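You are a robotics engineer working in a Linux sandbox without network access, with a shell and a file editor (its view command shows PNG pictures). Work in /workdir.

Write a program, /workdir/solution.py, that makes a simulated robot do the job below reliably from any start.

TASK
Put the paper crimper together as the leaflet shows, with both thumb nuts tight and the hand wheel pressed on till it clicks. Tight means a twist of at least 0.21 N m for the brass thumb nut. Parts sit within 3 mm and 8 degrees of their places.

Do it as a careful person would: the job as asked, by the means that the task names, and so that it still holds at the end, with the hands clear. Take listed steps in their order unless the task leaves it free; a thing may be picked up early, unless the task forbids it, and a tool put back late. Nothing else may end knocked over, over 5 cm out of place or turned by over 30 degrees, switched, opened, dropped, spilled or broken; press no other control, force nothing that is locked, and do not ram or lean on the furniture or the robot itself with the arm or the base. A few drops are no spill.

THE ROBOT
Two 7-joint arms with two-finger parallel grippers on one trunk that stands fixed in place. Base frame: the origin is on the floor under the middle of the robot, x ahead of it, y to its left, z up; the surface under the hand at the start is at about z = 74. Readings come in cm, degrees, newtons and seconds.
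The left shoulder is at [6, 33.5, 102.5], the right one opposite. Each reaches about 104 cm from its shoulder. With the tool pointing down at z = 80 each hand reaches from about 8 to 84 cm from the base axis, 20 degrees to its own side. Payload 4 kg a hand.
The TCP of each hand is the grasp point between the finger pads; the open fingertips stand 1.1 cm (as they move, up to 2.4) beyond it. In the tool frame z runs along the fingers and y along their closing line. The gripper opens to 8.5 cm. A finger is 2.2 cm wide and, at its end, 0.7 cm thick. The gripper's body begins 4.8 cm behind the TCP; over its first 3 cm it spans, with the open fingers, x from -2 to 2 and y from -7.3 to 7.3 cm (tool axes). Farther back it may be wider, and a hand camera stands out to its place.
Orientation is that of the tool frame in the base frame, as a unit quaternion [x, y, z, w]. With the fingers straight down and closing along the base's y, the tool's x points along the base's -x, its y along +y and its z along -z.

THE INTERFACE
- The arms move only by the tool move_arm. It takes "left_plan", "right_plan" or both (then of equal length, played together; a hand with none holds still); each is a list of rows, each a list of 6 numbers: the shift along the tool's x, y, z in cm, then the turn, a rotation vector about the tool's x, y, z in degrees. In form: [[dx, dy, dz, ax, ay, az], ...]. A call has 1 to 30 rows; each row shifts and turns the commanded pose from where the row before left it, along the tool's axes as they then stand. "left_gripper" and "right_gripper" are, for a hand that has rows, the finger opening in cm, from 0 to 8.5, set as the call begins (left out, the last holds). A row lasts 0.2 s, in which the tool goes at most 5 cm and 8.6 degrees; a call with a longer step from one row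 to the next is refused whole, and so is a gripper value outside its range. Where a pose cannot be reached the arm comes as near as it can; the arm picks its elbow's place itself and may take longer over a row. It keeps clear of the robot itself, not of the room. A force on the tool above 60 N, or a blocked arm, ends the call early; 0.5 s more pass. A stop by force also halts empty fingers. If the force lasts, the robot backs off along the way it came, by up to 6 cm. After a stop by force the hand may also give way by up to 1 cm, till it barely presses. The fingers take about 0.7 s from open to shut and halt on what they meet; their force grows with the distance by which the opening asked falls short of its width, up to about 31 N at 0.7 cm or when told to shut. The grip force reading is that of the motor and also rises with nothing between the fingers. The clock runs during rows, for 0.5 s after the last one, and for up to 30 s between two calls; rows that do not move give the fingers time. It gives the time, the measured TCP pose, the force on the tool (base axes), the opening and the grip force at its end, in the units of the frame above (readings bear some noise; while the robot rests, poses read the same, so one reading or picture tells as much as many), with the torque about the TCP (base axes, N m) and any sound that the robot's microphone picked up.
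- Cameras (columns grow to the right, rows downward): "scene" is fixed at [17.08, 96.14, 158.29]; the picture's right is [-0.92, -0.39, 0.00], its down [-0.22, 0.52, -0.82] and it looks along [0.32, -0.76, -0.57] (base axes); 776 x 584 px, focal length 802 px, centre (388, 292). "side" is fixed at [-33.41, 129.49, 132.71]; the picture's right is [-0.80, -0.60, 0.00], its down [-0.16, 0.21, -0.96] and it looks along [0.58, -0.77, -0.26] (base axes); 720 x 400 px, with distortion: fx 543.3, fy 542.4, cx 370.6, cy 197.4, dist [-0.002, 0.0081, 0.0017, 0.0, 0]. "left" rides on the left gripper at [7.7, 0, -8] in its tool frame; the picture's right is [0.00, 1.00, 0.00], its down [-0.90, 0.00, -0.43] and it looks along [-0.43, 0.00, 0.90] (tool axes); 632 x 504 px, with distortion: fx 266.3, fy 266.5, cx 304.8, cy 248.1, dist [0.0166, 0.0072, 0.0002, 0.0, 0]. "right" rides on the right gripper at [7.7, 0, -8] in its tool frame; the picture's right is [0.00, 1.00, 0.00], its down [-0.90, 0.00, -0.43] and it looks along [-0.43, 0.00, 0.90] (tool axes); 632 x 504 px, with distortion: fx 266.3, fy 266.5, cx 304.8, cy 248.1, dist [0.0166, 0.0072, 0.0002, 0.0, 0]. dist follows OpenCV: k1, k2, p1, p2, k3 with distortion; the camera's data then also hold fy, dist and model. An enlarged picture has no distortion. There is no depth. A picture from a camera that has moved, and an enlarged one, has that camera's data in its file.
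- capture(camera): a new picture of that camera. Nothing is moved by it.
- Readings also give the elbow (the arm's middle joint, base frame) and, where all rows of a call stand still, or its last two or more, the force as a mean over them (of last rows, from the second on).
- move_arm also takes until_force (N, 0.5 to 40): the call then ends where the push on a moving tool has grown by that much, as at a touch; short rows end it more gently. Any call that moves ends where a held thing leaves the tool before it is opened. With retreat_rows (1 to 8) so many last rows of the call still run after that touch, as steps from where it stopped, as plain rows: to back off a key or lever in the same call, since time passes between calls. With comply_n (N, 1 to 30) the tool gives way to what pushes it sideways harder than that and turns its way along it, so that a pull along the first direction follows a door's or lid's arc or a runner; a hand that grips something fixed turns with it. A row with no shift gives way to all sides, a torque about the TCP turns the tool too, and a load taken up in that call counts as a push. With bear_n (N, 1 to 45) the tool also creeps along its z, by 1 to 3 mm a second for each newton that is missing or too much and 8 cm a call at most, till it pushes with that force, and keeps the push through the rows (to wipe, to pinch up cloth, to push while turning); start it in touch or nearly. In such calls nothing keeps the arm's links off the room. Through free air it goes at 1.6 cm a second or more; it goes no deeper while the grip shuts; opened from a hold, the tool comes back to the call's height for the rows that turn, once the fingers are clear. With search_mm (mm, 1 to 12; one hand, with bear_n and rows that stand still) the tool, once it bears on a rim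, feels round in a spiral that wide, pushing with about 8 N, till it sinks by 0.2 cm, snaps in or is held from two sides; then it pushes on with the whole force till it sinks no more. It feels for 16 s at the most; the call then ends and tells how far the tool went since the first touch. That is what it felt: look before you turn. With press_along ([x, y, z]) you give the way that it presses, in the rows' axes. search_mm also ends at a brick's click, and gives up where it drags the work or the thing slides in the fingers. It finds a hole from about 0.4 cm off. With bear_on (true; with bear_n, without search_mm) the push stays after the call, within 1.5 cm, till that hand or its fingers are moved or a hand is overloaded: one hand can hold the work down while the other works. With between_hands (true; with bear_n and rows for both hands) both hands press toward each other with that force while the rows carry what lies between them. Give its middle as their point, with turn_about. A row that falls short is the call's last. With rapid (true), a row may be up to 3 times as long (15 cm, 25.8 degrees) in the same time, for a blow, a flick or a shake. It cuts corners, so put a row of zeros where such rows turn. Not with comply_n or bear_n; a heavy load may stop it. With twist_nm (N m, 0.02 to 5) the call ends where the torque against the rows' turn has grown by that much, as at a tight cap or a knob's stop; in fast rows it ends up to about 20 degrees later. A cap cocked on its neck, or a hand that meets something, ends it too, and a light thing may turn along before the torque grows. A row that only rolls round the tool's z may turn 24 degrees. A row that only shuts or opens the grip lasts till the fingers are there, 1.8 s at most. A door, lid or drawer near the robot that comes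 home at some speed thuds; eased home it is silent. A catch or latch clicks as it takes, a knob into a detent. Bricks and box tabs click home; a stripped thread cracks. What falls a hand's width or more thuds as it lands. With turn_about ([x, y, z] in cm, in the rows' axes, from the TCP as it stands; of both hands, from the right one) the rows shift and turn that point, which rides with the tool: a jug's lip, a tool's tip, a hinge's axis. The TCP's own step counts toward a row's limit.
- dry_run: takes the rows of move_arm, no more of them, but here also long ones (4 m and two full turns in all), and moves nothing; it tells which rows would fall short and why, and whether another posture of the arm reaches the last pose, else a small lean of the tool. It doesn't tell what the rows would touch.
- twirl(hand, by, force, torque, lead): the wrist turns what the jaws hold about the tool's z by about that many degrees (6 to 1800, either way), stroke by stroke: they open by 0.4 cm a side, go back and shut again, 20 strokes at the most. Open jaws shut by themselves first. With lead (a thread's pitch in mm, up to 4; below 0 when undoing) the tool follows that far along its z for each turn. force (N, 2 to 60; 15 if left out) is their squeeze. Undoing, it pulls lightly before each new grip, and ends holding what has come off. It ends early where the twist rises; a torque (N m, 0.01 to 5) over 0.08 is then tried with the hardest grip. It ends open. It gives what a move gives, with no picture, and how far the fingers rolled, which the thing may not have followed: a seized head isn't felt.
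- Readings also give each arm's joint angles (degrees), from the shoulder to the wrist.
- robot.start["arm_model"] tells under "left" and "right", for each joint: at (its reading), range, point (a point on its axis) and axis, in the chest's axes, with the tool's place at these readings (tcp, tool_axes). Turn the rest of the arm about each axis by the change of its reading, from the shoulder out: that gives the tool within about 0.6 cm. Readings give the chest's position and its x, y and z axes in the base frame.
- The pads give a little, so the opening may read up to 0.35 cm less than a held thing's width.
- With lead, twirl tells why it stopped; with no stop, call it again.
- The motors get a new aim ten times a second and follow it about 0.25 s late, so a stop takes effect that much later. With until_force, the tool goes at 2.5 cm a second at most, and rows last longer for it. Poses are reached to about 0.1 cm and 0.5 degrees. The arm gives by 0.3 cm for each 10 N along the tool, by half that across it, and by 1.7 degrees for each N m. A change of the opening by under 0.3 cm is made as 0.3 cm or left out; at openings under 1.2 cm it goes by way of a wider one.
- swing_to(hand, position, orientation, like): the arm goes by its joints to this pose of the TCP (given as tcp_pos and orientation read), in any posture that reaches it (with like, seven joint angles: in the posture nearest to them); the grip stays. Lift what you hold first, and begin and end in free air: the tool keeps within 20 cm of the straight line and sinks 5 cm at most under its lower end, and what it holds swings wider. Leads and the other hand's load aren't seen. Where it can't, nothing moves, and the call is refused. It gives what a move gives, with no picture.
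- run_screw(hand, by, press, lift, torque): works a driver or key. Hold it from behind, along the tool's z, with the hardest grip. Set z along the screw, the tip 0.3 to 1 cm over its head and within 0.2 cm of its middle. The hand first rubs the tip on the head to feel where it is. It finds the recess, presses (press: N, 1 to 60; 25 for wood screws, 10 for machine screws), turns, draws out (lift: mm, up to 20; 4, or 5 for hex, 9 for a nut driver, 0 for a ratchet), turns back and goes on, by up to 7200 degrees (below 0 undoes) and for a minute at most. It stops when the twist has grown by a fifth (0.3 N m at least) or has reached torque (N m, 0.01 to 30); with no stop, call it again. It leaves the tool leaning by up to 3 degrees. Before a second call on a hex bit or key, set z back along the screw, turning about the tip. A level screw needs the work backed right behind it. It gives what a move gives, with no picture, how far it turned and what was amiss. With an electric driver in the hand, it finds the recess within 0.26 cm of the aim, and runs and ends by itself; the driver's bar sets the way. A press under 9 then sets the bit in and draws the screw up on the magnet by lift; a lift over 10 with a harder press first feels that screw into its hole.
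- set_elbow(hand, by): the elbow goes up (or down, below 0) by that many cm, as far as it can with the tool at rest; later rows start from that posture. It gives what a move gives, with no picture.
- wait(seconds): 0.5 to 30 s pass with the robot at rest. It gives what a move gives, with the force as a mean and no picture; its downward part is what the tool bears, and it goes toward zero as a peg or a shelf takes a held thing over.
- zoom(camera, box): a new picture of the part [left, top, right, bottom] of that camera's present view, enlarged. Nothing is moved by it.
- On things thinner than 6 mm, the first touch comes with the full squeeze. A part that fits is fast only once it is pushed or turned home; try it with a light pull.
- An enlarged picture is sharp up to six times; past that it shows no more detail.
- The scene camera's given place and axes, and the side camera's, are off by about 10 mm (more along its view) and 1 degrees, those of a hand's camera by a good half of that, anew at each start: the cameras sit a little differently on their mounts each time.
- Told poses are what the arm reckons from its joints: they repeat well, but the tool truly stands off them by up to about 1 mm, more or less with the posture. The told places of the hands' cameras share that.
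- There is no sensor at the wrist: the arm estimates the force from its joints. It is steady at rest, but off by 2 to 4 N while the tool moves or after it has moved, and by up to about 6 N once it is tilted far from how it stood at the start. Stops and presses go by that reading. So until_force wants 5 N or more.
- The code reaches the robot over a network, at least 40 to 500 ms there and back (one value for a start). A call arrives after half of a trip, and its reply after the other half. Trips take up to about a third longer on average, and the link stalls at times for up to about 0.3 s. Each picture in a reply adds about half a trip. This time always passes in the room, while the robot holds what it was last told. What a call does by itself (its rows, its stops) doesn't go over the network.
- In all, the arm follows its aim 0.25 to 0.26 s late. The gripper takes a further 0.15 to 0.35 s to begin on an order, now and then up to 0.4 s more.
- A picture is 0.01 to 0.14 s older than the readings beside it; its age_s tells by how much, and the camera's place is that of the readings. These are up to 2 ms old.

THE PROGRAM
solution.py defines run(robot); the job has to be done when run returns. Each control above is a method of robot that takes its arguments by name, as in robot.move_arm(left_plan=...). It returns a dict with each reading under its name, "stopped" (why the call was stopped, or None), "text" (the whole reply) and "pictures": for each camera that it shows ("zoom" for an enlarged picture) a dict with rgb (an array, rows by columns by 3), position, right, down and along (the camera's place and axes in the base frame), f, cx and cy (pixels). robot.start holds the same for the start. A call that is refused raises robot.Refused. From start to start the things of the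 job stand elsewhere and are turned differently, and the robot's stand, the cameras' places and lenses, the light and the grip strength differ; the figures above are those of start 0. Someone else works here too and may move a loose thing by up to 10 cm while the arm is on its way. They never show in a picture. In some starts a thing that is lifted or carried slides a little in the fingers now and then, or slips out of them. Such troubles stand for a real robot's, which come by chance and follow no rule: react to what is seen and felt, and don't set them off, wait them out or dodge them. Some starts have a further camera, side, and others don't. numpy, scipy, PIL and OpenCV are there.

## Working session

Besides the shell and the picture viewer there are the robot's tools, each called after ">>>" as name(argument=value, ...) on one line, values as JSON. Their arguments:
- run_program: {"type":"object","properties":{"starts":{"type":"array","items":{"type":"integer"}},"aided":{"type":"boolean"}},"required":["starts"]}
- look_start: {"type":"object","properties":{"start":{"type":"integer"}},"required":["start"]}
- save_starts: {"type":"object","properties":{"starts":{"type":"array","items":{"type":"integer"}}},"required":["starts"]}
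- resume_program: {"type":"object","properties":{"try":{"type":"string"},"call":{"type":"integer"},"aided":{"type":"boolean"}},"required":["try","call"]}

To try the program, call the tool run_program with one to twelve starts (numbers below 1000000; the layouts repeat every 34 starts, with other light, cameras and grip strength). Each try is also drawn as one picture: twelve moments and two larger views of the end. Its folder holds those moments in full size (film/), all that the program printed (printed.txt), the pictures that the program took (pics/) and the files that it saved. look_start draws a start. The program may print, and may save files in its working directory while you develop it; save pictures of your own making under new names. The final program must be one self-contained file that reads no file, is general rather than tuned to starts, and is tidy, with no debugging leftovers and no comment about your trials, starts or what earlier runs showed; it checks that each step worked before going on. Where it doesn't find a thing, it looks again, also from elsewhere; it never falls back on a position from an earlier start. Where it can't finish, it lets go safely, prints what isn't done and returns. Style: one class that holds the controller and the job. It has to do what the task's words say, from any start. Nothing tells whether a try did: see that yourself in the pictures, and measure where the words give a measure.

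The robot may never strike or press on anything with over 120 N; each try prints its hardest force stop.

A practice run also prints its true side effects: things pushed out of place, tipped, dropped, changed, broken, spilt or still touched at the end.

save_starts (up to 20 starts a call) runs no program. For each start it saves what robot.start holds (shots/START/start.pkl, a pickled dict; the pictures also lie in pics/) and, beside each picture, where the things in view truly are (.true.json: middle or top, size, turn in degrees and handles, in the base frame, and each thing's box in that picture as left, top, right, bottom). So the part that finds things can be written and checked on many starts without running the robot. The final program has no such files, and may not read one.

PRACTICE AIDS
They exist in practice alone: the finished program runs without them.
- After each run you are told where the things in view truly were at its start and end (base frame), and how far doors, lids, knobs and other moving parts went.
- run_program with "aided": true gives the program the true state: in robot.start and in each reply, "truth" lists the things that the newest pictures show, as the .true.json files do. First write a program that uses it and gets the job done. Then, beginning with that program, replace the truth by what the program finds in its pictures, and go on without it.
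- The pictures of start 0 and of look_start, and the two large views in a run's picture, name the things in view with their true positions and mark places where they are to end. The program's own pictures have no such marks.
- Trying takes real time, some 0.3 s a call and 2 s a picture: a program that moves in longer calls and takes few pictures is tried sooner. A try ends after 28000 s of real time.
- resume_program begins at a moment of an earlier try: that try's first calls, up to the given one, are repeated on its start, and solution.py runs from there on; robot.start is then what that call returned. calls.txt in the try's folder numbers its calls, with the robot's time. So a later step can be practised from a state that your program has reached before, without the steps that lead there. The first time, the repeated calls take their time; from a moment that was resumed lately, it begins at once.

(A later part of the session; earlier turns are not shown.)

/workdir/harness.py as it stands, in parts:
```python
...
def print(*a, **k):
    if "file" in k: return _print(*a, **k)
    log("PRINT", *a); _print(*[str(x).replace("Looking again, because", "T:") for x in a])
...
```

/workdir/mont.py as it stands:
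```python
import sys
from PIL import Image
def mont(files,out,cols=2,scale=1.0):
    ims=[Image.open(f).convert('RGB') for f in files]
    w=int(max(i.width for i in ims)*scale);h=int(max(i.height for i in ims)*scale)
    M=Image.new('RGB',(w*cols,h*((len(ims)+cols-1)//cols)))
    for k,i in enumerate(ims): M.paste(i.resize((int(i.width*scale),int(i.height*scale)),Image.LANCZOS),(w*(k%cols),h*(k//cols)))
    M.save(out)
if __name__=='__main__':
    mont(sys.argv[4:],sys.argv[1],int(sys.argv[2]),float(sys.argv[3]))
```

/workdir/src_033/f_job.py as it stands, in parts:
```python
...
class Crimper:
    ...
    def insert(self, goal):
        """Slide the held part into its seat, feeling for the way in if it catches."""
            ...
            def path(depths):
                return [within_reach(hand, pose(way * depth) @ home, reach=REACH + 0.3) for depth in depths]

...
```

>>> run_program(starts=[20401,20743,21085,21427,21769,22110,22451,22793,23135,23476,23817,24158])

```text
start 20401: the program ran to its end; ended at 1149 s after 346 calls; force stops 0; side effects: none; picture: runs/035_start20401/film.png
truly, at the start (base frame, cm): wooden feed block middle [57.8, 12.8, 76.2], turned -96.0 degrees; wooden feed block middle [60.5, -30.0, 76.6], turned 95.0 degrees; purple crimping roller middle [83.8, 17.0, 76.7], turned -1.0 degrees; teal crimping roller middle [83.8, -30.1, 76.7], turned 4.0 degrees; bearing block middle [73.4, 31.5, 75.1], turned 171.0 degrees; bearing block middle [62.2, 25.1, 75.9], turned 165.0 degrees; bearing block middle [64.0, 15.8, 75.9], turned -122.0 degrees; bearing block middle [69.3, 24.0, 75.9], turned 71.0 degrees; crimper bridge middle [76.5, 17.0, 76.3], turned -90.0 degrees; brass thumb nut middle [77.5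, -42.4, 75.6], turned 148.0 degrees; brass thumb nut middle [72.0, -20.1, 75.6], turned 8.0 degrees; red hand wheel middle [75.0, -37.4, 77.1], turned 0.0 degrees; crimper frame middle [69.5, -6.5, 80.4], turned -90.0 degrees; crimper project board middle [74.0, -6.5, 75.7], turned -90.0 degrees
truly, at the end (base frame, cm): wooden feed block middle [75.1, -6.4, 78.0], turned -90.0 degrees; wooden feed block middle [64.1, -6.4, 78.0], turned 90.0 degrees; purple crimping roller middle [69.6, -6.4, 78.3], turned 1.0 degrees; teal crimping roller middle [69.5, -7.4, 81.4], turned 3.0 degrees; bearing block middle [69.5, -13.8, 82.9], turned -90.0 degrees; bearing block middle [69.6, 1.0, 79.8], turned 90.0 degrees; bearing block middle [69.6, -13.8, 79.8], turned -90.0 degrees; bearing block middle [69.5, 0.9, 82.9], turned 90.0 degrees; crimper bridge middle [69.6, -6.5, 84.4], turned -90.0 degrees; brass thumb nut middle [68.0, 0.2, 85.6], turned 138.0 degrees; brass thumb nut middle [71.1, -13.2, 85.6], turned 74.0 degrees; red hand wheel middle [69.6, -16.6, 81.4], turned 180.0 degrees
Looking again, because the wood has left the fingers
Looking again, because the purple roller won't go in
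The crimper is put together.

start 20743: the program ran to its end; ended at 1037 s after 267 calls; force stops 0; side effects: none; picture: runs/035_start20743/film.png
truly, at the start (base frame, cm): wooden feed block middle [50.3, 28.0, 76.6], turned 83.0 degrees; wooden feed block middle [53.6, -21.8, 76.6], turned -133.0 degrees; purple crimping roller middle [73.8, 32.0, 76.7], turned -3.0 degrees; teal crimping roller middle [73.8, -15.1, 76.7], turned 1.0 degrees; bearing block middle [51.6, 46.4, 75.0], turned -159.0 degrees; bearing block middle [72.9, 46.5, 75.3], turned -144.0 degrees; bearing block middle [50.1, 36.1, 75.9], turned -90.0 degrees; bearing block middle [58.1, 36.5, 75.9], turned 139.0 degrees; crimper bridge middle [66.5, 32.0, 76.3], turned -90.0 degrees; brass thumb nut middle [54.0, -7.4, 75.6], turned -79.0 degrees; brass thumb nut middle [70.0, -29.2, 74.7], turned 162.0 degrees; red hand wheel middle [65.0, -22.4, 77.1], turned 0.0 degrees; crimper frame middle [59.5, 8.5, 80.4], turned -90.0 degrees; crimper project board middle [64.0, 8.5, 75.7], turned -90.0 degrees
truly, at the end (base frame, cm): wooden feed block middle [65.1, 8.5, 78.0], turned -90.0 degrees; wooden feed block middle [54.1, 8.6, 78.0], turned -90.0 degrees; purple crimping roller middle [59.6, 8.6, 78.3], turned 0.0 degrees; teal crimping roller middle [59.5, 7.6, 81.4], turned 1.0 degrees; bearing block middle [59.5, 16.0, 82.9], turned 90.0 degrees; bearing block middle [59.5, 1.2, 82.9], turned -90.0 degrees; bearing block middle [59.6, 1.2, 79.8], turned -90.0 degrees; bearing block middle [59.5, 16.0, 79.8], turned 90.0 degrees; crimper bridge middle [59.6, 8.5, 84.4], turned 90.0 degrees; brass thumb nut middle [61.1, 1.8, 85.6], turned -17.0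 degrees; brass thumb nut middle [58.0, 15.2, 85.6], turned 78.0 degrees; red hand wheel middle [59.6, -1.6, 81.4], turned 0.0 degrees
The crimper is put together.

start 21085: the program ran to its end; ended at 1091 s after 322 calls; force stops 0; side effects: none; picture: runs/035_start21085/film.png
truly, at the start (base frame, cm): wooden feed block middle [49.7, 8.3, 76.6], turned -161.0 degrees; wooden feed block middle [50.4, -24.2, 76.6], turned 28.0 degrees; purple crimping roller middle [73.8, 17.0, 76.7], turned -4.0 degrees; teal crimping roller middle [73.8, -30.1, 76.7], turned 1.0 degrees; bearing block middle [67.7, 30.1, 75.7], turned 93.0 degrees; bearing block middle [59.4, 7.6, 75.9], turned -70.0 degrees; bearing block middle [57.0, 18.5, 75.9], turned -94.0 degrees; bearing block middle [63.1, 32.1, 75.1], turned 170.0 degrees; crimper bridge middle [66.5, 17.0, 76.3], turned -90.0 degrees; brass thumb nut middle [66.5, -32.9, 75.6], turned -18.0 degrees; brass thumb nut middle [48.4, -35.8, 74.7], turned 1.0 degrees; red hand wheel middle [65.0, -37.4, 77.1], turned 0.0 degrees; crimper frame middle [59.5, -6.5, 80.4], turned -90.0 degrees
truly, at the end (base frame, cm): wooden feed block middle [54.0, -6.4, 78.0], turned -90.0 degrees; wooden feed block middle [65.0, -6.4, 78.0], turned 90.0 degrees; purple crimping roller middle [59.6, -6.5, 78.3], turned 0.0 degrees; teal crimping roller middle [59.5, -7.5, 81.4], turned 0.0 degrees; bearing block middle [59.5, 0.9, 82.9], turned 90.0 degrees; bearing block middle [59.5, 0.9, 79.8], turned 90.0 degrees; bearing block middle [59.5, -13.9, 79.8], turned -90.0 degrees; bearing block middle [59.5, -13.9, 82.9], turned -90.0 degrees; crimper bridge middle [59.6, -6.5, 84.4], turned -90.0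 degrees; brass thumb nut middle [58.0, 0.3, 85.6], turned -74.0 degrees; brass thumb nut middle [61.0, -13.1, 85.6], turned 13.0 degrees; red hand wheel middle [59.5, -16.7, 81.4], turned 0.0 degrees
Looking again, because the lower left bearing block won't go in
The crimper is put together.

start 21427: the program ran to its end; ended at 995 s after 272 calls; force stops 0; side effects: none; picture: runs/035_start21427/film.png
truly, at the start (base frame, cm): wooden feed block middle [61.0, 14.4, 76.6], turned 180.0 degrees; wooden feed block middle [53.8, -33.2, 76.4], turned 141.0 degrees; purple crimping roller middle [78.8, 17.0, 76.7], turned -5.0 degrees; teal crimping roller middle [78.8, -30.1, 76.7], turned 1.0 degrees; bearing block middle [56.1, 27.2, 75.9], turned -25.0 degrees; bearing block middle [63.3, 20.0, 75.9], turned -105.0 degrees; bearing block middle [71.4, 32.2, 75.0], turned 176.0 degrees; bearing block middle [63.1, 28.8, 75.9], turned -28.0 degrees; crimper bridge middle [71.5, 17.0, 76.3], turned -90.0 degrees; brass thumb nut middle [73.8, -30.6, 75.6], turned -93.0 degrees; brass thumb nut middle [66.8, -20.3, 75.6], turned -49.0 degrees; red hand wheel middle [70.0, -37.4, 77.1], turned 0.0 degrees; crimper frame middle [64.5, -6.5, 80.4], turned -90.0 degrees; crimper project board middle [69.0, -6.5, 75.7], turned -90.0 degrees
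truly, at the end (base frame, cm): wooden feed block middle [70.0, -6.5, 78.0], turned -90.0 degrees; wooden feed block middle [59.1, -6.4, 78.0], turned -90.0 degrees; purple crimping roller middle [64.5, -6.5, 78.3], turned 178.0 degrees; teal crimping roller middle [64.5, -7.5, 81.4], turned 177.0 degrees; bearing block middle [64.6, 0.9, 79.8], turned 90.0 degrees; bearing block middle [64.5, -13.9, 79.8], turned -90.0 degrees; bearing block middle [64.5, -13.9, 82.9], turned -90.0 degrees; bearing block middle [64.5, 0.8, 82.9], turned 90.0 degrees; crimper bridge middle [64.6, -6.6, 84.4], turned -90.0 degrees; brass thumb nut middle [66.0, -13.2, 85.6], turned -138.0 degrees; brass thumb nut middle [63.0, 0.2, 85.6], turned -11.0 degrees; red hand wheel middle [64.5, -16.7, 81.4], turned 0.0 degrees
The crimper is put together.

start 21769: the program ran to its end; ended at 1158 s after 350 calls; force stops 0; side effects: none; picture: runs/035_start21769/film.png
truly, at the start (base frame, cm): wooden feed block middle [57.9, 26.4, 76.3], turned -123.0 degrees; wooden feed block middle [62.0, -14.0, 76.6], turned -144.0 degrees; purple crimping roller middle [83.8, 27.0, 76.7], turned -5.0 degrees; teal crimping roller middle [83.8, -20.1, 76.7], turned 0.0 degrees; bearing block middle [61.3, 37.4, 75.9], turned -21.0 degrees; bearing block middle [67.5, 37.8, 75.9], turned -147.0 degrees; bearing block middle [69.8, 25.7, 75.9], turned 90.0 degrees; bearing block middle [67.2, 16.6, 75.9], turned 41.0 degrees; crimper bridge middle [76.5, 27.0, 76.3], turned -90.0 degrees; brass thumb nut middle [58.3, 17.8, 74.7], turned 73.0 degrees; brass thumb nut middle [61.4, -25.5, 75.6], turned -173.0 degrees; red hand wheel middle [75.0, -27.4, 77.1], turned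 0.0 degrees; crimper frame middle [69.5, 3.5, 80.4], turned -90.0 degrees; crimper project board middle [74.0, 3.5, 75.7], turned -90.0 degrees
truly, at the end (base frame, cm): wooden feed block middle [64.1, 3.5, 78.0], turned 90.0 degrees; wooden feed block middle [75.0, 3.5, 78.0], turned 90.0 degrees; purple crimping roller middle [69.5, 3.5, 78.3], turned 0.0 degrees; teal crimping roller middle [69.5, 2.6, 81.4], turned 2.0 degrees; bearing block middle [69.5, -3.8, 79.8], turned -90.0 degrees; bearing block middle [69.5, 10.9, 82.9], turned 90.0 degrees; bearing block middle [69.6, 10.9, 79.8], turned 90.0 degrees; bearing block middle [69.5, -3.8, 82.9], turned -90.0 degrees; crimper bridge middle [69.6, 3.5, 84.4], turned -90.0 degrees; brass thumb nut middle [68.0, 10.2, 85.6], turned 16.0 degrees; brass thumb nut middle [71.0, -3.2, 85.6], turned 166.0 degrees; red hand wheel middle [69.5, -6.6, 81.4], turned 180.0 degrees
Looking again, because the purple has left the fingers
Looking again, because the bearing has left the fingers
Looking again, because the bearing has left the fingers
The crimper is put together.

start 22110: the program ran to its end; ended at 1131 s after 366 calls; force stops 0; side effects: none; picture: runs/035_start22110/film.png
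truly, at the start (base frame, cm): wooden feed block middle [52.8, 23.8, 76.3], turned 53.0 degrees; wooden feed block middle [55.5, -14.0, 76.6], turned 149.0 degrees; purple crimping roller middle [78.8, 27.0, 76.7], turned -4.0 degrees; teal crimping roller middle [78.8, -20.1, 76.7], turned 1.0 degrees; bearing block middle [66.9, 38.3, 75.9], turned -77.0 degrees; bearing block middle [53.9, 38.4, 75.5], turned -178.0 degrees; bearing block middle [62.1, 26.6, 75.9], turned -178.0 degrees; bearing block middle [63.2, 18.2, 75.9], turned -23.0 degrees; crimper bridge middle [71.5, 27.0, 76.3], turned -90.0 degrees; brass thumb nut middle [53.3, 7.9, 74.7], turned 70.0 degrees; brass thumb nut middle [56.7, -27.3, 75.6], turned -175.0 degrees; red hand wheel middle [70.0, -27.4, 77.1], turned 0.0 degrees; crimper frame middle [64.5, 3.5, 80.4], turned -90.0 degrees; crimper project board middle [69.0, 3.5, 75.7], turned -90.0 degrees
truly, at the end (base frame, cm): wooden feed block middle [70.0, 3.4, 78.0], turned 89.0 degrees; wooden feed block middle [59.0, 3.4, 78.0], turned 90.0 degrees; purple crimping roller middle [64.6, 3.5, 78.3], turned 0.0 degrees; teal crimping roller middle [64.5, 2.5, 81.4], turned 1.0 degrees; bearing block middle [64.5, -3.9, 79.8], turned -90.0 degrees; bearing block middle [64.5, 10.8, 82.9], turned 90.0 degrees; bearing block middle [64.5, 10.9, 79.8], turned 90.0 degrees; bearing block middle [64.5, -3.9, 82.9], turned -90.0 degrees; crimper bridge middle [64.6, 3.4, 84.4], turned 90.0 degrees; brass thumb nut middle [63.0, 10.2, 85.6], turned -13.0 degrees; brass thumb nut middle [66.0, -3.2, 85.6], turned -108.0 degrees; red hand wheel middle [64.5, -6.7, 81.4], turned 0.0 degrees
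Looking again, because the bridge has left the fingers
Looking again, because the nut has left the fingers
Looking again, because the nut has left the fingers
Looking again, because the nut has left the fingers
The crimper is put together.

start 22451: the program ran to its end; ended at 983 s after 275 calls; force stops 0; side effects: none; picture: runs/035_start22451/film.png
truly, at the start (base frame, cm): wooden feed block middle [48.0, 27.8, 76.3], turned 139.0 degrees; wooden feed block middle [48.6, -10.3, 76.3], turned -76.0 degrees; purple crimping roller middle [73.8, 32.0, 76.7], turned -2.0 degrees; teal crimping roller middle [73.8, -15.1, 76.7], turned 3.0 degrees; bearing block middle [57.3, 37.4, 75.9], turned -46.0 degrees; bearing block middle [68.9, 43.4, 75.9], turned 49.0 degrees; bearing block middle [48.5, 45.2, 75.0], turned 70.0 degrees; bearing block middle [57.8, 29.2, 75.9], turned 121.0 degrees; crimper bridge middle [66.5, 32.0, 76.3], turned -90.0 degrees; brass thumb nut middle [55.7, -26.6, 75.6], turned -21.0 degrees; brass thumb nut middle [59.0, -18.2, 75.6], turned -113.0 degrees; red hand wheel middle [65.0, -22.4, 77.1], turned 0.0 degrees; crimper frame middle [59.5, 8.5, 80.4], turned -90.0 degrees; crimper project board middle [64.0, 8.5, 75.7], turned -90.0 degrees
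truly, at the end (base frame, cm): wooden feed block middle [54.1, 8.5, 78.0], turned 90.0 degrees; wooden feed block middle [65.0, 8.4, 78.0], turned -90.0 degrees; purple crimping roller middle [59.6, 8.5, 78.3], turned 0.0 degrees; teal crimping roller middle [59.5, 7.6, 81.4], turned 1.0 degrees; bearing block middle [59.5, 1.1, 79.8], turned -90.0 degrees; bearing block middle [59.5, 15.9, 82.9], turned 90.0 degrees; bearing block middle [59.5, 15.9, 79.8], turned 90.0 degrees; bearing block middle [59.5, 1.2, 82.9], turned -90.0 degrees; crimper bridge middle [59.6, 8.4, 84.4], turned 90.0 degrees; brass thumb nut middle [61.1, 1.8, 85.6], turned -77.0 degrees; brass thumb nut middle [58.0, 15.2, 85.6], turned -133.0 degrees; red hand wheel middle [59.5, -1.6, 81.4], turned 0.0 degrees
Looking again, because the wood has left the fingers
Looking again, because the bridge has left the fingers
The crimper is put together.

start 22793: the program ran to its end; ended at 1161 s after 349 calls; force stops 0; side effects: none; picture: runs/035_start22793/film.png
truly, at the start (base frame, cm): wooden feed block middle [54.6, 13.7, 76.6], turned 16.0 degrees; wooden feed block middle [56.2, -23.0, 76.6], turned -166.0 degrees; purple crimping roller middle [78.8, 22.0, 76.7], turned -1.0 degrees; teal crimping roller middle [78.8, -25.1, 76.7], turned 4.0 degrees; bearing block middle [67.9, 36.7, 75.1], turned 12.0 degrees; bearing block middle [57.2, 35.3, 75.6], turned 68.0 degrees; bearing block middle [64.0, 17.7, 75.9], turned 105.0 degrees; bearing block middle [64.8, 12.4, 75.9], turned -90.0 degrees; crimper bridge middle [71.5, 22.0, 76.3], turned -90.0 degrees; brass thumb nut middle [72.4, -24.6, 75.6], turned 26.0 degrees; brass thumb nut middle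 [61.5, -30.0, 75.6], turned -4.0 degrees; red hand wheel middle [70.0, -32.4, 77.1], turned 0.0 degrees; crimper frame middle [64.5, -1.5, 80.4], turned -90.0 degrees; crimper project board middle [69.0, -1.5, 75.7], turned -90.0 degrees
truly, at the end (base frame, cm): wooden feed block middle [70.1, -1.6, 78.0], turned -90.0 degrees; wooden feed block middle [59.0, -1.5, 78.0], turned -90.0 degrees; purple crimping roller middle [64.5, -1.6, 78.3], turned 179.0 degrees; teal crimping roller middle [64.5, -2.5, 81.4], turned 178.0 degrees; bearing block middle [64.5, -8.9, 82.9], turned -90.0 degrees; bearing block middle [64.5, -8.9, 79.8], turned -90.0 degrees; bearing block middle [64.6, 5.9, 79.8], turned 90.0 degrees; bearing block middle [64.5, 5.8, 82.9], turned 90.0 degrees; crimper bridge middle [64.6, -1.5, 84.4], turned -90.0 degrees; brass thumb nut middle [66.0, -8.2, 85.6], turned -14.0 degrees; brass thumb nut middle [63.0, 5.2, 85.6], turned -41.0 degrees; red hand wheel middle [64.5, -11.7, 81.4], turned 0.0 degrees
Looking again, because the bearing has left the fingers
Looking again, because the bearing has left the fingers
Looking again, because the bearing has left the fingers
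The crimper is put together.

start 23135: the program ran to its end; ended at 4368 s after 480 calls; force stops 0; side effects: none; picture: runs/035_start23135/film.png
truly, at the start (base frame, cm): wooden feed block middle [49.0, 26.7, 76.4], turned -122.0 degrees; wooden feed block middle [48.2, -8.5, 76.3], turned 122.0 degrees; purple crimping roller middle [73.8, 32.0, 76.7], turned -4.0 degrees; teal crimping roller middle [73.8, -15.1, 76.7], turned 0.0 degrees; bearing block middle [58.0, 27.7, 75.9], turned 65.0 degrees; bearing block middle [55.0, 37.1, 75.9], turned -173.0 degrees; bearing block middle [51.4, 46.9, 75.1], turned 173.0 degrees; bearing block middle [60.7, 22.5, 75.9], turned 148.0 degrees; crimper bridge middle [66.5, 32.0, 76.3], turned -90.0 degrees; brass thumb nut middle [50.8, -20.3, 75.6], turned 98.0 degrees; brass thumb nut middle [56.3, -28.9, 74.7], turned -17.0 degrees; red hand wheel middle [65.0, -22.4, 77.1], turned 0.0 degrees; crimper frame middle [59.5, 8.5, 80.4], turned -90.0 degrees; crimper project board middle [64.0, 8.5, 75.7], turned -90.0 degrees
truly, at the end (base frame, cm): wooden feed block middle [54.1, 8.5, 78.0], turned 90.0 degrees; wooden feed block middle [65.1, 8.5, 78.0], turned 90.0 degrees; purple crimping roller middle [59.6, 8.5, 78.3], turned 0.0 degrees; teal crimping roller middle [59.5, 7.4, 81.4], turned -1.0 degrees; bearing block middle [59.6, 1.2, 79.8], turned -89.0 degrees; bearing block middle [59.5, 15.9, 79.8], turned 90.0 degrees; bearing block middle [59.6, 1.2, 82.9], turned -90.0 degrees; bearing block middle [59.5, 15.9, 82.9], turned 90.0 degrees; crimper bridge middle [59.6, 8.5, 84.4], turned 90.0 degrees; brass thumb nut middle [61.0, 1.8, 85.6], turned 47.0 degrees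; brass thumb nut middle [58.0, 15.3, 85.6], turned -111.0 degrees; red hand wheel middle [65.1, -22.4, 77.0], turned 0.0 degrees
Looking again, because the nut has left the fingers
Looking again, because the nut has left the fingers
Looking again, because the left thumb nut won't tighten
Looking again, because the left thumb nut won't tighten
Looking again, because the left thumb nut won't tighten
Looking again, because the left thumb nut won't tighten
Looking again, because the left thumb nut won't tighten
Looking again, because the left thumb nut won't tighten
Not fitted: left thumb nut, hand wheel

start 23476: the program ran to its end; ended at 962 s after 259 calls; force stops 0; side effects: none; picture: runs/035_start23476/film.png
truly, at the start (base frame, cm): wooden feed block middle [49.4, 25.3, 76.5], turned 144.0 degrees; wooden feed block middle [53.3, -17.2, 76.6], turned -111.0 degrees; purple crimping roller middle [73.8, 27.0, 76.7], turned -1.0 degrees; teal crimping roller middle [73.8, -20.1, 76.7], turned 3.0 degrees; bearing block middle [62.4, 39.3, 75.9], turned -154.0 degrees; bearing block middle [59.3, 32.5, 75.9], turned -139.0 degrees; bearing block middle [59.8, 25.7, 75.9], turned 90.0 degrees; bearing block middle [47.8, 34.3, 75.3], turned -41.0 degrees; crimper bridge middle [66.5, 27.0, 76.3], turned -90.0 degrees; brass thumb nut middle [67.5, -31.9, 75.6], turned 18.0 degrees; brass thumb nut middle [52.2, -28.5, 75.6], turned 135.0 degrees; red hand wheel middle [65.0, -27.4, 77.1], turned 0.0 degrees; crimper frame middle [59.5, 3.5, 80.4], turned -90.0 degrees; crimper project board middle [64.0, 3.5, 75.7], turned -90.0 degrees
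truly, at the end (base frame, cm): wooden feed block middle [65.1, 3.6, 78.0], turned 90.0 degrees; wooden feed block middle [54.0, 3.6, 78.0], turned -90.0 degrees; purple crimping roller middle [59.6, 3.4, 78.3], turned 0.0 degrees; teal crimping roller middle [59.5, 2.5, 81.4], turned 1.0 degrees; bearing block middle [59.5, 10.9, 82.9], turned 90.0 degrees; bearing block middle [59.5, -3.9, 79.8], turned -90.0 degrees; bearing block middle [59.6, 11.0, 79.8], turned 90.0 degrees; bearing block middle [59.5, -3.9, 82.9], turned -90.0 degrees; crimper bridge middle [59.6, 3.5, 84.4], turned 90.0 degrees; brass thumb nut middle [58.0, 10.2, 85.6], turned 78.0 degrees; brass thumb nut middle [61.1, -3.2, 85.6], turned 165.0 degrees; red hand wheel middle [59.5, -6.7, 81.4], turned 0.0 degrees
The crimper is put together.

start 23817: the program ran to its end; ended at 994 s after 275 calls; force stops 0; side effects: none; picture: runs/035_start23817/film.png
truly, at the start (base frame, cm): wooden feed block middle [48.4, 21.9, 76.4], turned 44.0 degrees; wooden feed block middle [63.9, -20.1, 76.6], turned 91.0 degrees; purple crimping roller middle [73.8, 27.0, 76.7], turned -4.0 degrees; teal crimping roller middle [73.8, -20.1, 76.7], turned 2.0 degrees; bearing block middle [80.0, 34.3, 75.0], turned -101.0 degrees; bearing block middle [54.2, 33.9, 75.9], turned 23.0 degrees; bearing block middle [65.8, 39.3, 75.9], turned -126.0 degrees; bearing block middle [55.4, 39.5, 75.9], turned -72.0 degrees; crimper bridge middle [66.5, 27.0, 76.3], turned -90.0 degrees; brass thumb nut middle [54.2, -27.2, 75.6], turned 128.0 degrees; brass thumb nut middle [48.1, -15.9, 74.7], turned -79.0 degrees; red hand wheel middle [65.0, -27.4, 77.1], turned 0.0 degrees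; crimper frame middle [59.5, 3.5, 80.4], turned -90.0 degrees; crimper project board middle [64.0, 3.5, 75.7], turned -90.0 degrees
truly, at the end (base frame, cm): wooden feed block middle [65.1, 3.5, 78.0], turned 90.0 degrees; wooden feed block middle [54.0, 3.5, 78.0], turned 90.0 degrees; purple crimping roller middle [59.6, 3.5, 78.3], turned 0.0 degrees; teal crimping roller middle [59.5, 2.5, 81.4], turned 0.0 degrees; bearing block middle [59.5, -3.9, 82.9], turned -90.0 degrees; bearing block middle [59.6, 10.9, 79.8], turned 90.0 degrees; bearing block middle [59.5, -4.0, 79.8], turned -90.0 degrees; bearing block middle [59.5, 10.8, 82.9], turned 90.0 degrees; crimper bridge middle [59.6, 3.5, 84.4], turned 90.0 degrees; brass thumb nut middle [61.0, -3.2, 85.6], turned 71.0 degrees; brass thumb nut middle [58.0, 10.2, 85.6], turned -134.0 degrees; red hand wheel middle [59.5, -6.7, 81.4], turned 0.0 degrees
The crimper is put together.

start 24158: the program ran to its end; ended at 1711 s after 506 calls; force stops 0; side effects: none; picture: runs/035_start24158/film.png
truly, at the start (base frame, cm): wooden feed block middle [49.8, 35.6, 76.3], turned 176.0 degrees; wooden feed block middle [55.5, -36.3, 76.6], turned 18.0 degrees; purple crimping roller middle [73.8, 22.0, 76.7], turned -3.0 degrees; teal crimping roller middle [73.8, -25.1, 76.7], turned 3.0 degrees; bearing block middle [47.9, 17.2, 75.3], turned 46.0 degrees; bearing block middle [55.0, 27.6, 75.9], turned -149.0 degrees; bearing block middle [48.7, 23.9, 75.5], turned 130.0 degrees; bearing block middle [56.4, 19.1, 75.9], turned 123.0 degrees; crimper bridge middle [66.5, 22.0, 76.3], turned -90.0 degrees; brass thumb nut middle [48.9, -24.5, 74.9], turned -139.0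 degrees; brass thumb nut middle [57.5, -24.8, 75.6], turned -47.0 degrees; red hand wheel middle [65.0, -32.4, 77.1], turned 0.0 degrees; crimper frame middle [59.5, -1.5, 80.4], turned -90.0 degrees; crimper project board middle [64.0, -1.5, 75.7], turned -90.0 degrees
truly, at the end (base frame, cm): wooden feed block middle [54.1, -1.5, 78.0], turned 90.0 degrees; wooden feed block middle [65.0, -1.5, 78.0], turned 90.0 degrees; purple crimping roller middle [59.6, -1.5, 78.3], turned 0.0 degrees; teal crimping roller middle [59.5, -2.4, 81.4], turned 180.0 degrees; bearing block middle [59.5, -8.9, 82.9], turned -90.0 degrees; bearing block middle [59.5, -8.9, 79.8], turned -90.0 degrees; bearing block middle [59.5, 5.9, 82.9], turned 90.0 degrees; bearing block middle [59.6, 5.9, 79.8], turned 90.0 degrees; crimper bridge middle [59.6, -1.4, 84.4], turned 90.0 degrees; brass thumb nut middle [58.0, 5.2, 85.6], turned 170.0 degrees; brass thumb nut middle [61.0, -8.2, 85.6], turned -74.0 degrees; red hand wheel middle [59.5, -11.7, 81.4], turned 0.0 degrees
Looking again, because the lower left bearing block doesn't sit in its place
Looking again, because the teal has left the fingers
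Looking again, because the teal has left the fingers
Looking again, because the bridge has left the fingers
Looking again, because the bridge has left the fingers
Looking again, because the bridge has left the fingers
Looking again, because the nut has left the fingers
The crimper is put together.
```

```bash
cd /workdir/runs/035_start23135 && python3 - <<'E'
import glob,json,re,sys
L=[l.split() for l in open('calls.txt')]
t=[float(l[1]) for l in L]
first=[i for i,l in enumerate(L) if l[3]=='twirl']
print(' '.join(f"{L[i][0]}:{t[i]-t[i-1]:.0f}s" for i in first))
fs=sorted(glob.glob('pics/*_zoom.json'),key=lambda f:int(re.findall(r'\d+',f)[0]))
z=[int(l[0]) for l in L if l[3]=='zoom']
after=[(c,f) for f,c in zip(fs,z) if L[c-2][3]=='twirl']
for c,f in after[:14]: d=json.load(open(f)); print(c,d['position'],d['along'])
sys.path.insert(0,'/workdir')
from mont import mont
mont([f.replace('.json','.png') for c,f in after[1:10]],'/workdir/v/m23135.png',3,0.5)
E
```

```text
187:63s 191:59s 194:76s 197:12s 259:63s 262:60s 266:73s 269:60s 272:60s 275:59s 278:60s 282:60s 285:60s 299:63s 302:59s 305:72s 308:60s 311:60s 314:72s 317:60s 320:60s 323:60s 336:62s 339:72s 342:60s 345:61s 348:59s 351:59s 354:72s 357:60s 360:72s 373:62s 376:72s 379:60s 384:60s 387:73s 390:60s 393:60s 396:60s 399:60s 412:62s 415:60s 418:59s 421:73s 424:60s 427:59s 430:59s 433:60s 437:60s 451:63s 454:59s 458:72s 461:59s 464:72s 468:59s 471:60s 475:60s 478:60s
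188 [55.1, -3.21, 95.81] [0.3383, 0.2758, -0.8998]
192 [55.09, -3.21, 95.87] [0.3343, 0.2764, -0.9011]
195 [64.41, 8.55, 95.76] [-0.1927, -0.3842, -0.903]
198 [65.14, 8.14, 95.73] [-0.2327, -0.3627, -0.9024]
260 [55.38, 7.83, 95.63] [0.1481, 0.4059, -0.9019]
263 [55.23, 7.87, 95.65] [0.153, 0.4071, -0.9005]
267 [55.29, 7.85, 95.72] [0.1571, 0.4059, -0.9003]
270 [55.38, 7.79, 95.56] [0.1535, 0.4112, -0.8985]
273 [55.25, 7.82, 95.69] [0.1546, 0.4042, -0.9016]
276 [55.25, 7.77, 95.65] [0.1558, 0.4098, -0.8988]
279 [55.2, 7.77, 95.56] [0.1606, 0.4054, -0.8999]
283 [55.35, 7.85, 95.4] [0.1535, 0.4038, -0.9019]
300 [51.41, 19.4, 95.63] [0.3665, -0.2402, -0.8989]
303 [51.49, 19.4, 95.59] [0.3613, -0.238, -0.9016]
```

View /workdir/v/m23135.png

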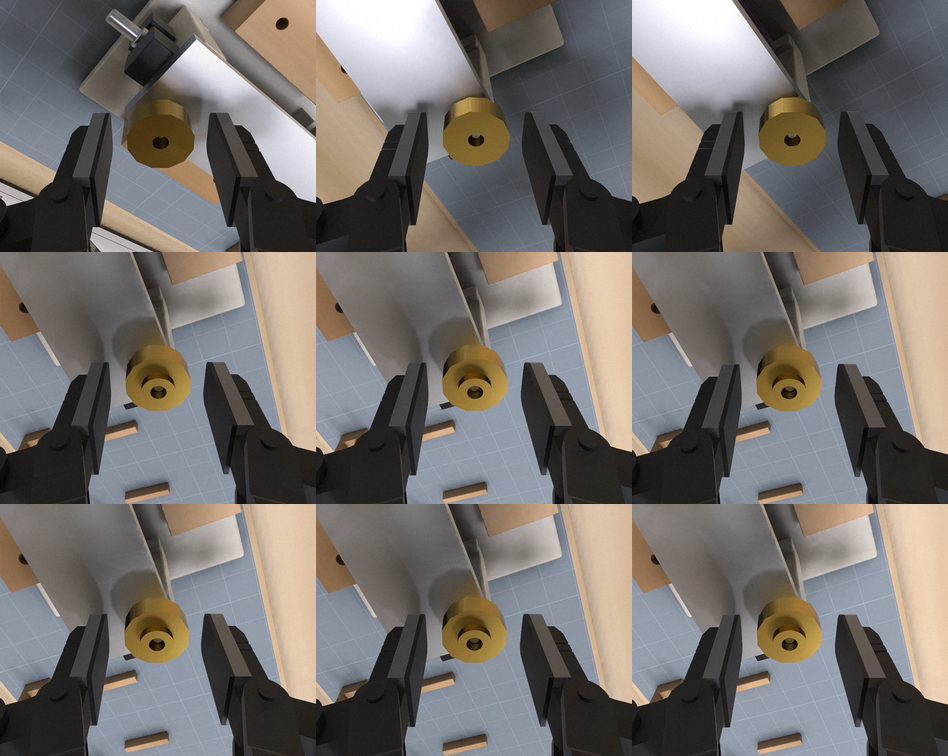

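```bash
cd /workdir/runs/035_start23135 && python3 - <<'E'
import glob,json,re,sys
L=[l.split() for l in open('calls.txt')]
fs=sorted(glob.glob('pics/*_zoom.json'),key=lambda f:int(re.findall(r'\d+',f)[0]))
z=[int(l[0]) for l in L if l[3]=='zoom']
sel=[(c,f) for f,c in zip(fs,z) if 200<c<259]
print(' '.join(f"{c}:{f[5:8]}:z{json.load(open(f))['position'][2]:.0f}" for c,f in sel))
sys.path.insert(0,'/workdir')
from mont import mont
low=[(c,f) for c,f in sel if json.load(open(f))['position'][2]<99]
print([c for c,f in low])
mont([f.replace('.json','.png') for c,f in low[:8]],'/workdir/v/m23135b.png',4,0.48)
E
```

```text
201:236:z100 203:238:z89 211:247:z103 212:248:z103 214:250:z106 216:252:z107 219:255:z106 221:258:z107 223:260:z89 232:269:z103 233:270:z103 235:272:z106 237:274:z107 240:277:z106 242:280:z107 244:282:z89 252:290:z97 255:293:z96 257:295:z96
[203, 223, 244, 252, 255, 257]
```

View /workdir/v/m23135b.png

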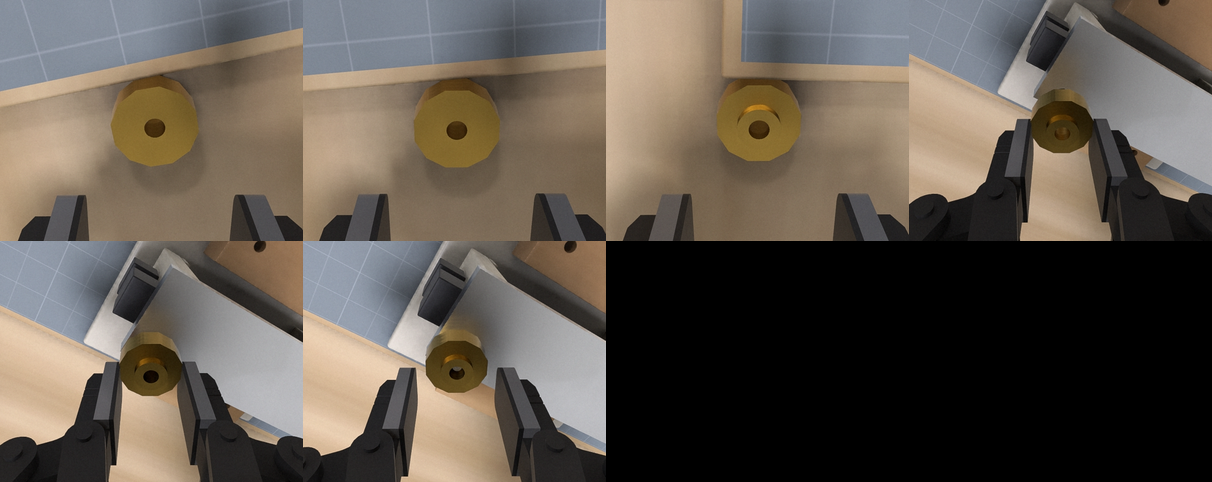

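```bash
cd /workdir; ls; cmp solution.py final_034.py && echo same; wc -l src/*.py solution.py
```

```text
arms.npy
build.py
cal008.pkl
dev.py
ed.py
exp1.py
exp2.py
exp3.py
final_028.py
final_034.py
harness.py
lib0.py
mont.py
o1.txt
o2.txt
pics
replay.py
runs
shots
solution.py
src
src_012
src_017
src_018
src_020
src_025
src_033
start0
t1.py
t10.py
t11.py
t12.py
t13.py
t14.py
t15.py
t16.py
t17.py
t18.py
t19.py
t2.py
t20.py
t21.py
t22.py
t23.py
t24.py
t25.py
t26.py
t27.py
t28.py
t29.py
t3.py
t30.py
t31.py
t32.py
t33.py
t4.py
t5.py
t6.py
t7.py
t8.py
t9.py
tight_test.txt
v
same
   181 src/a_geom.py
   119 src/b_vision.py
   144 src/c_robot.py
   160 src/d_parts.py
   255 src/e_find.py
   760 src/f_job.py
  1619 solution.py
  3238 total
```

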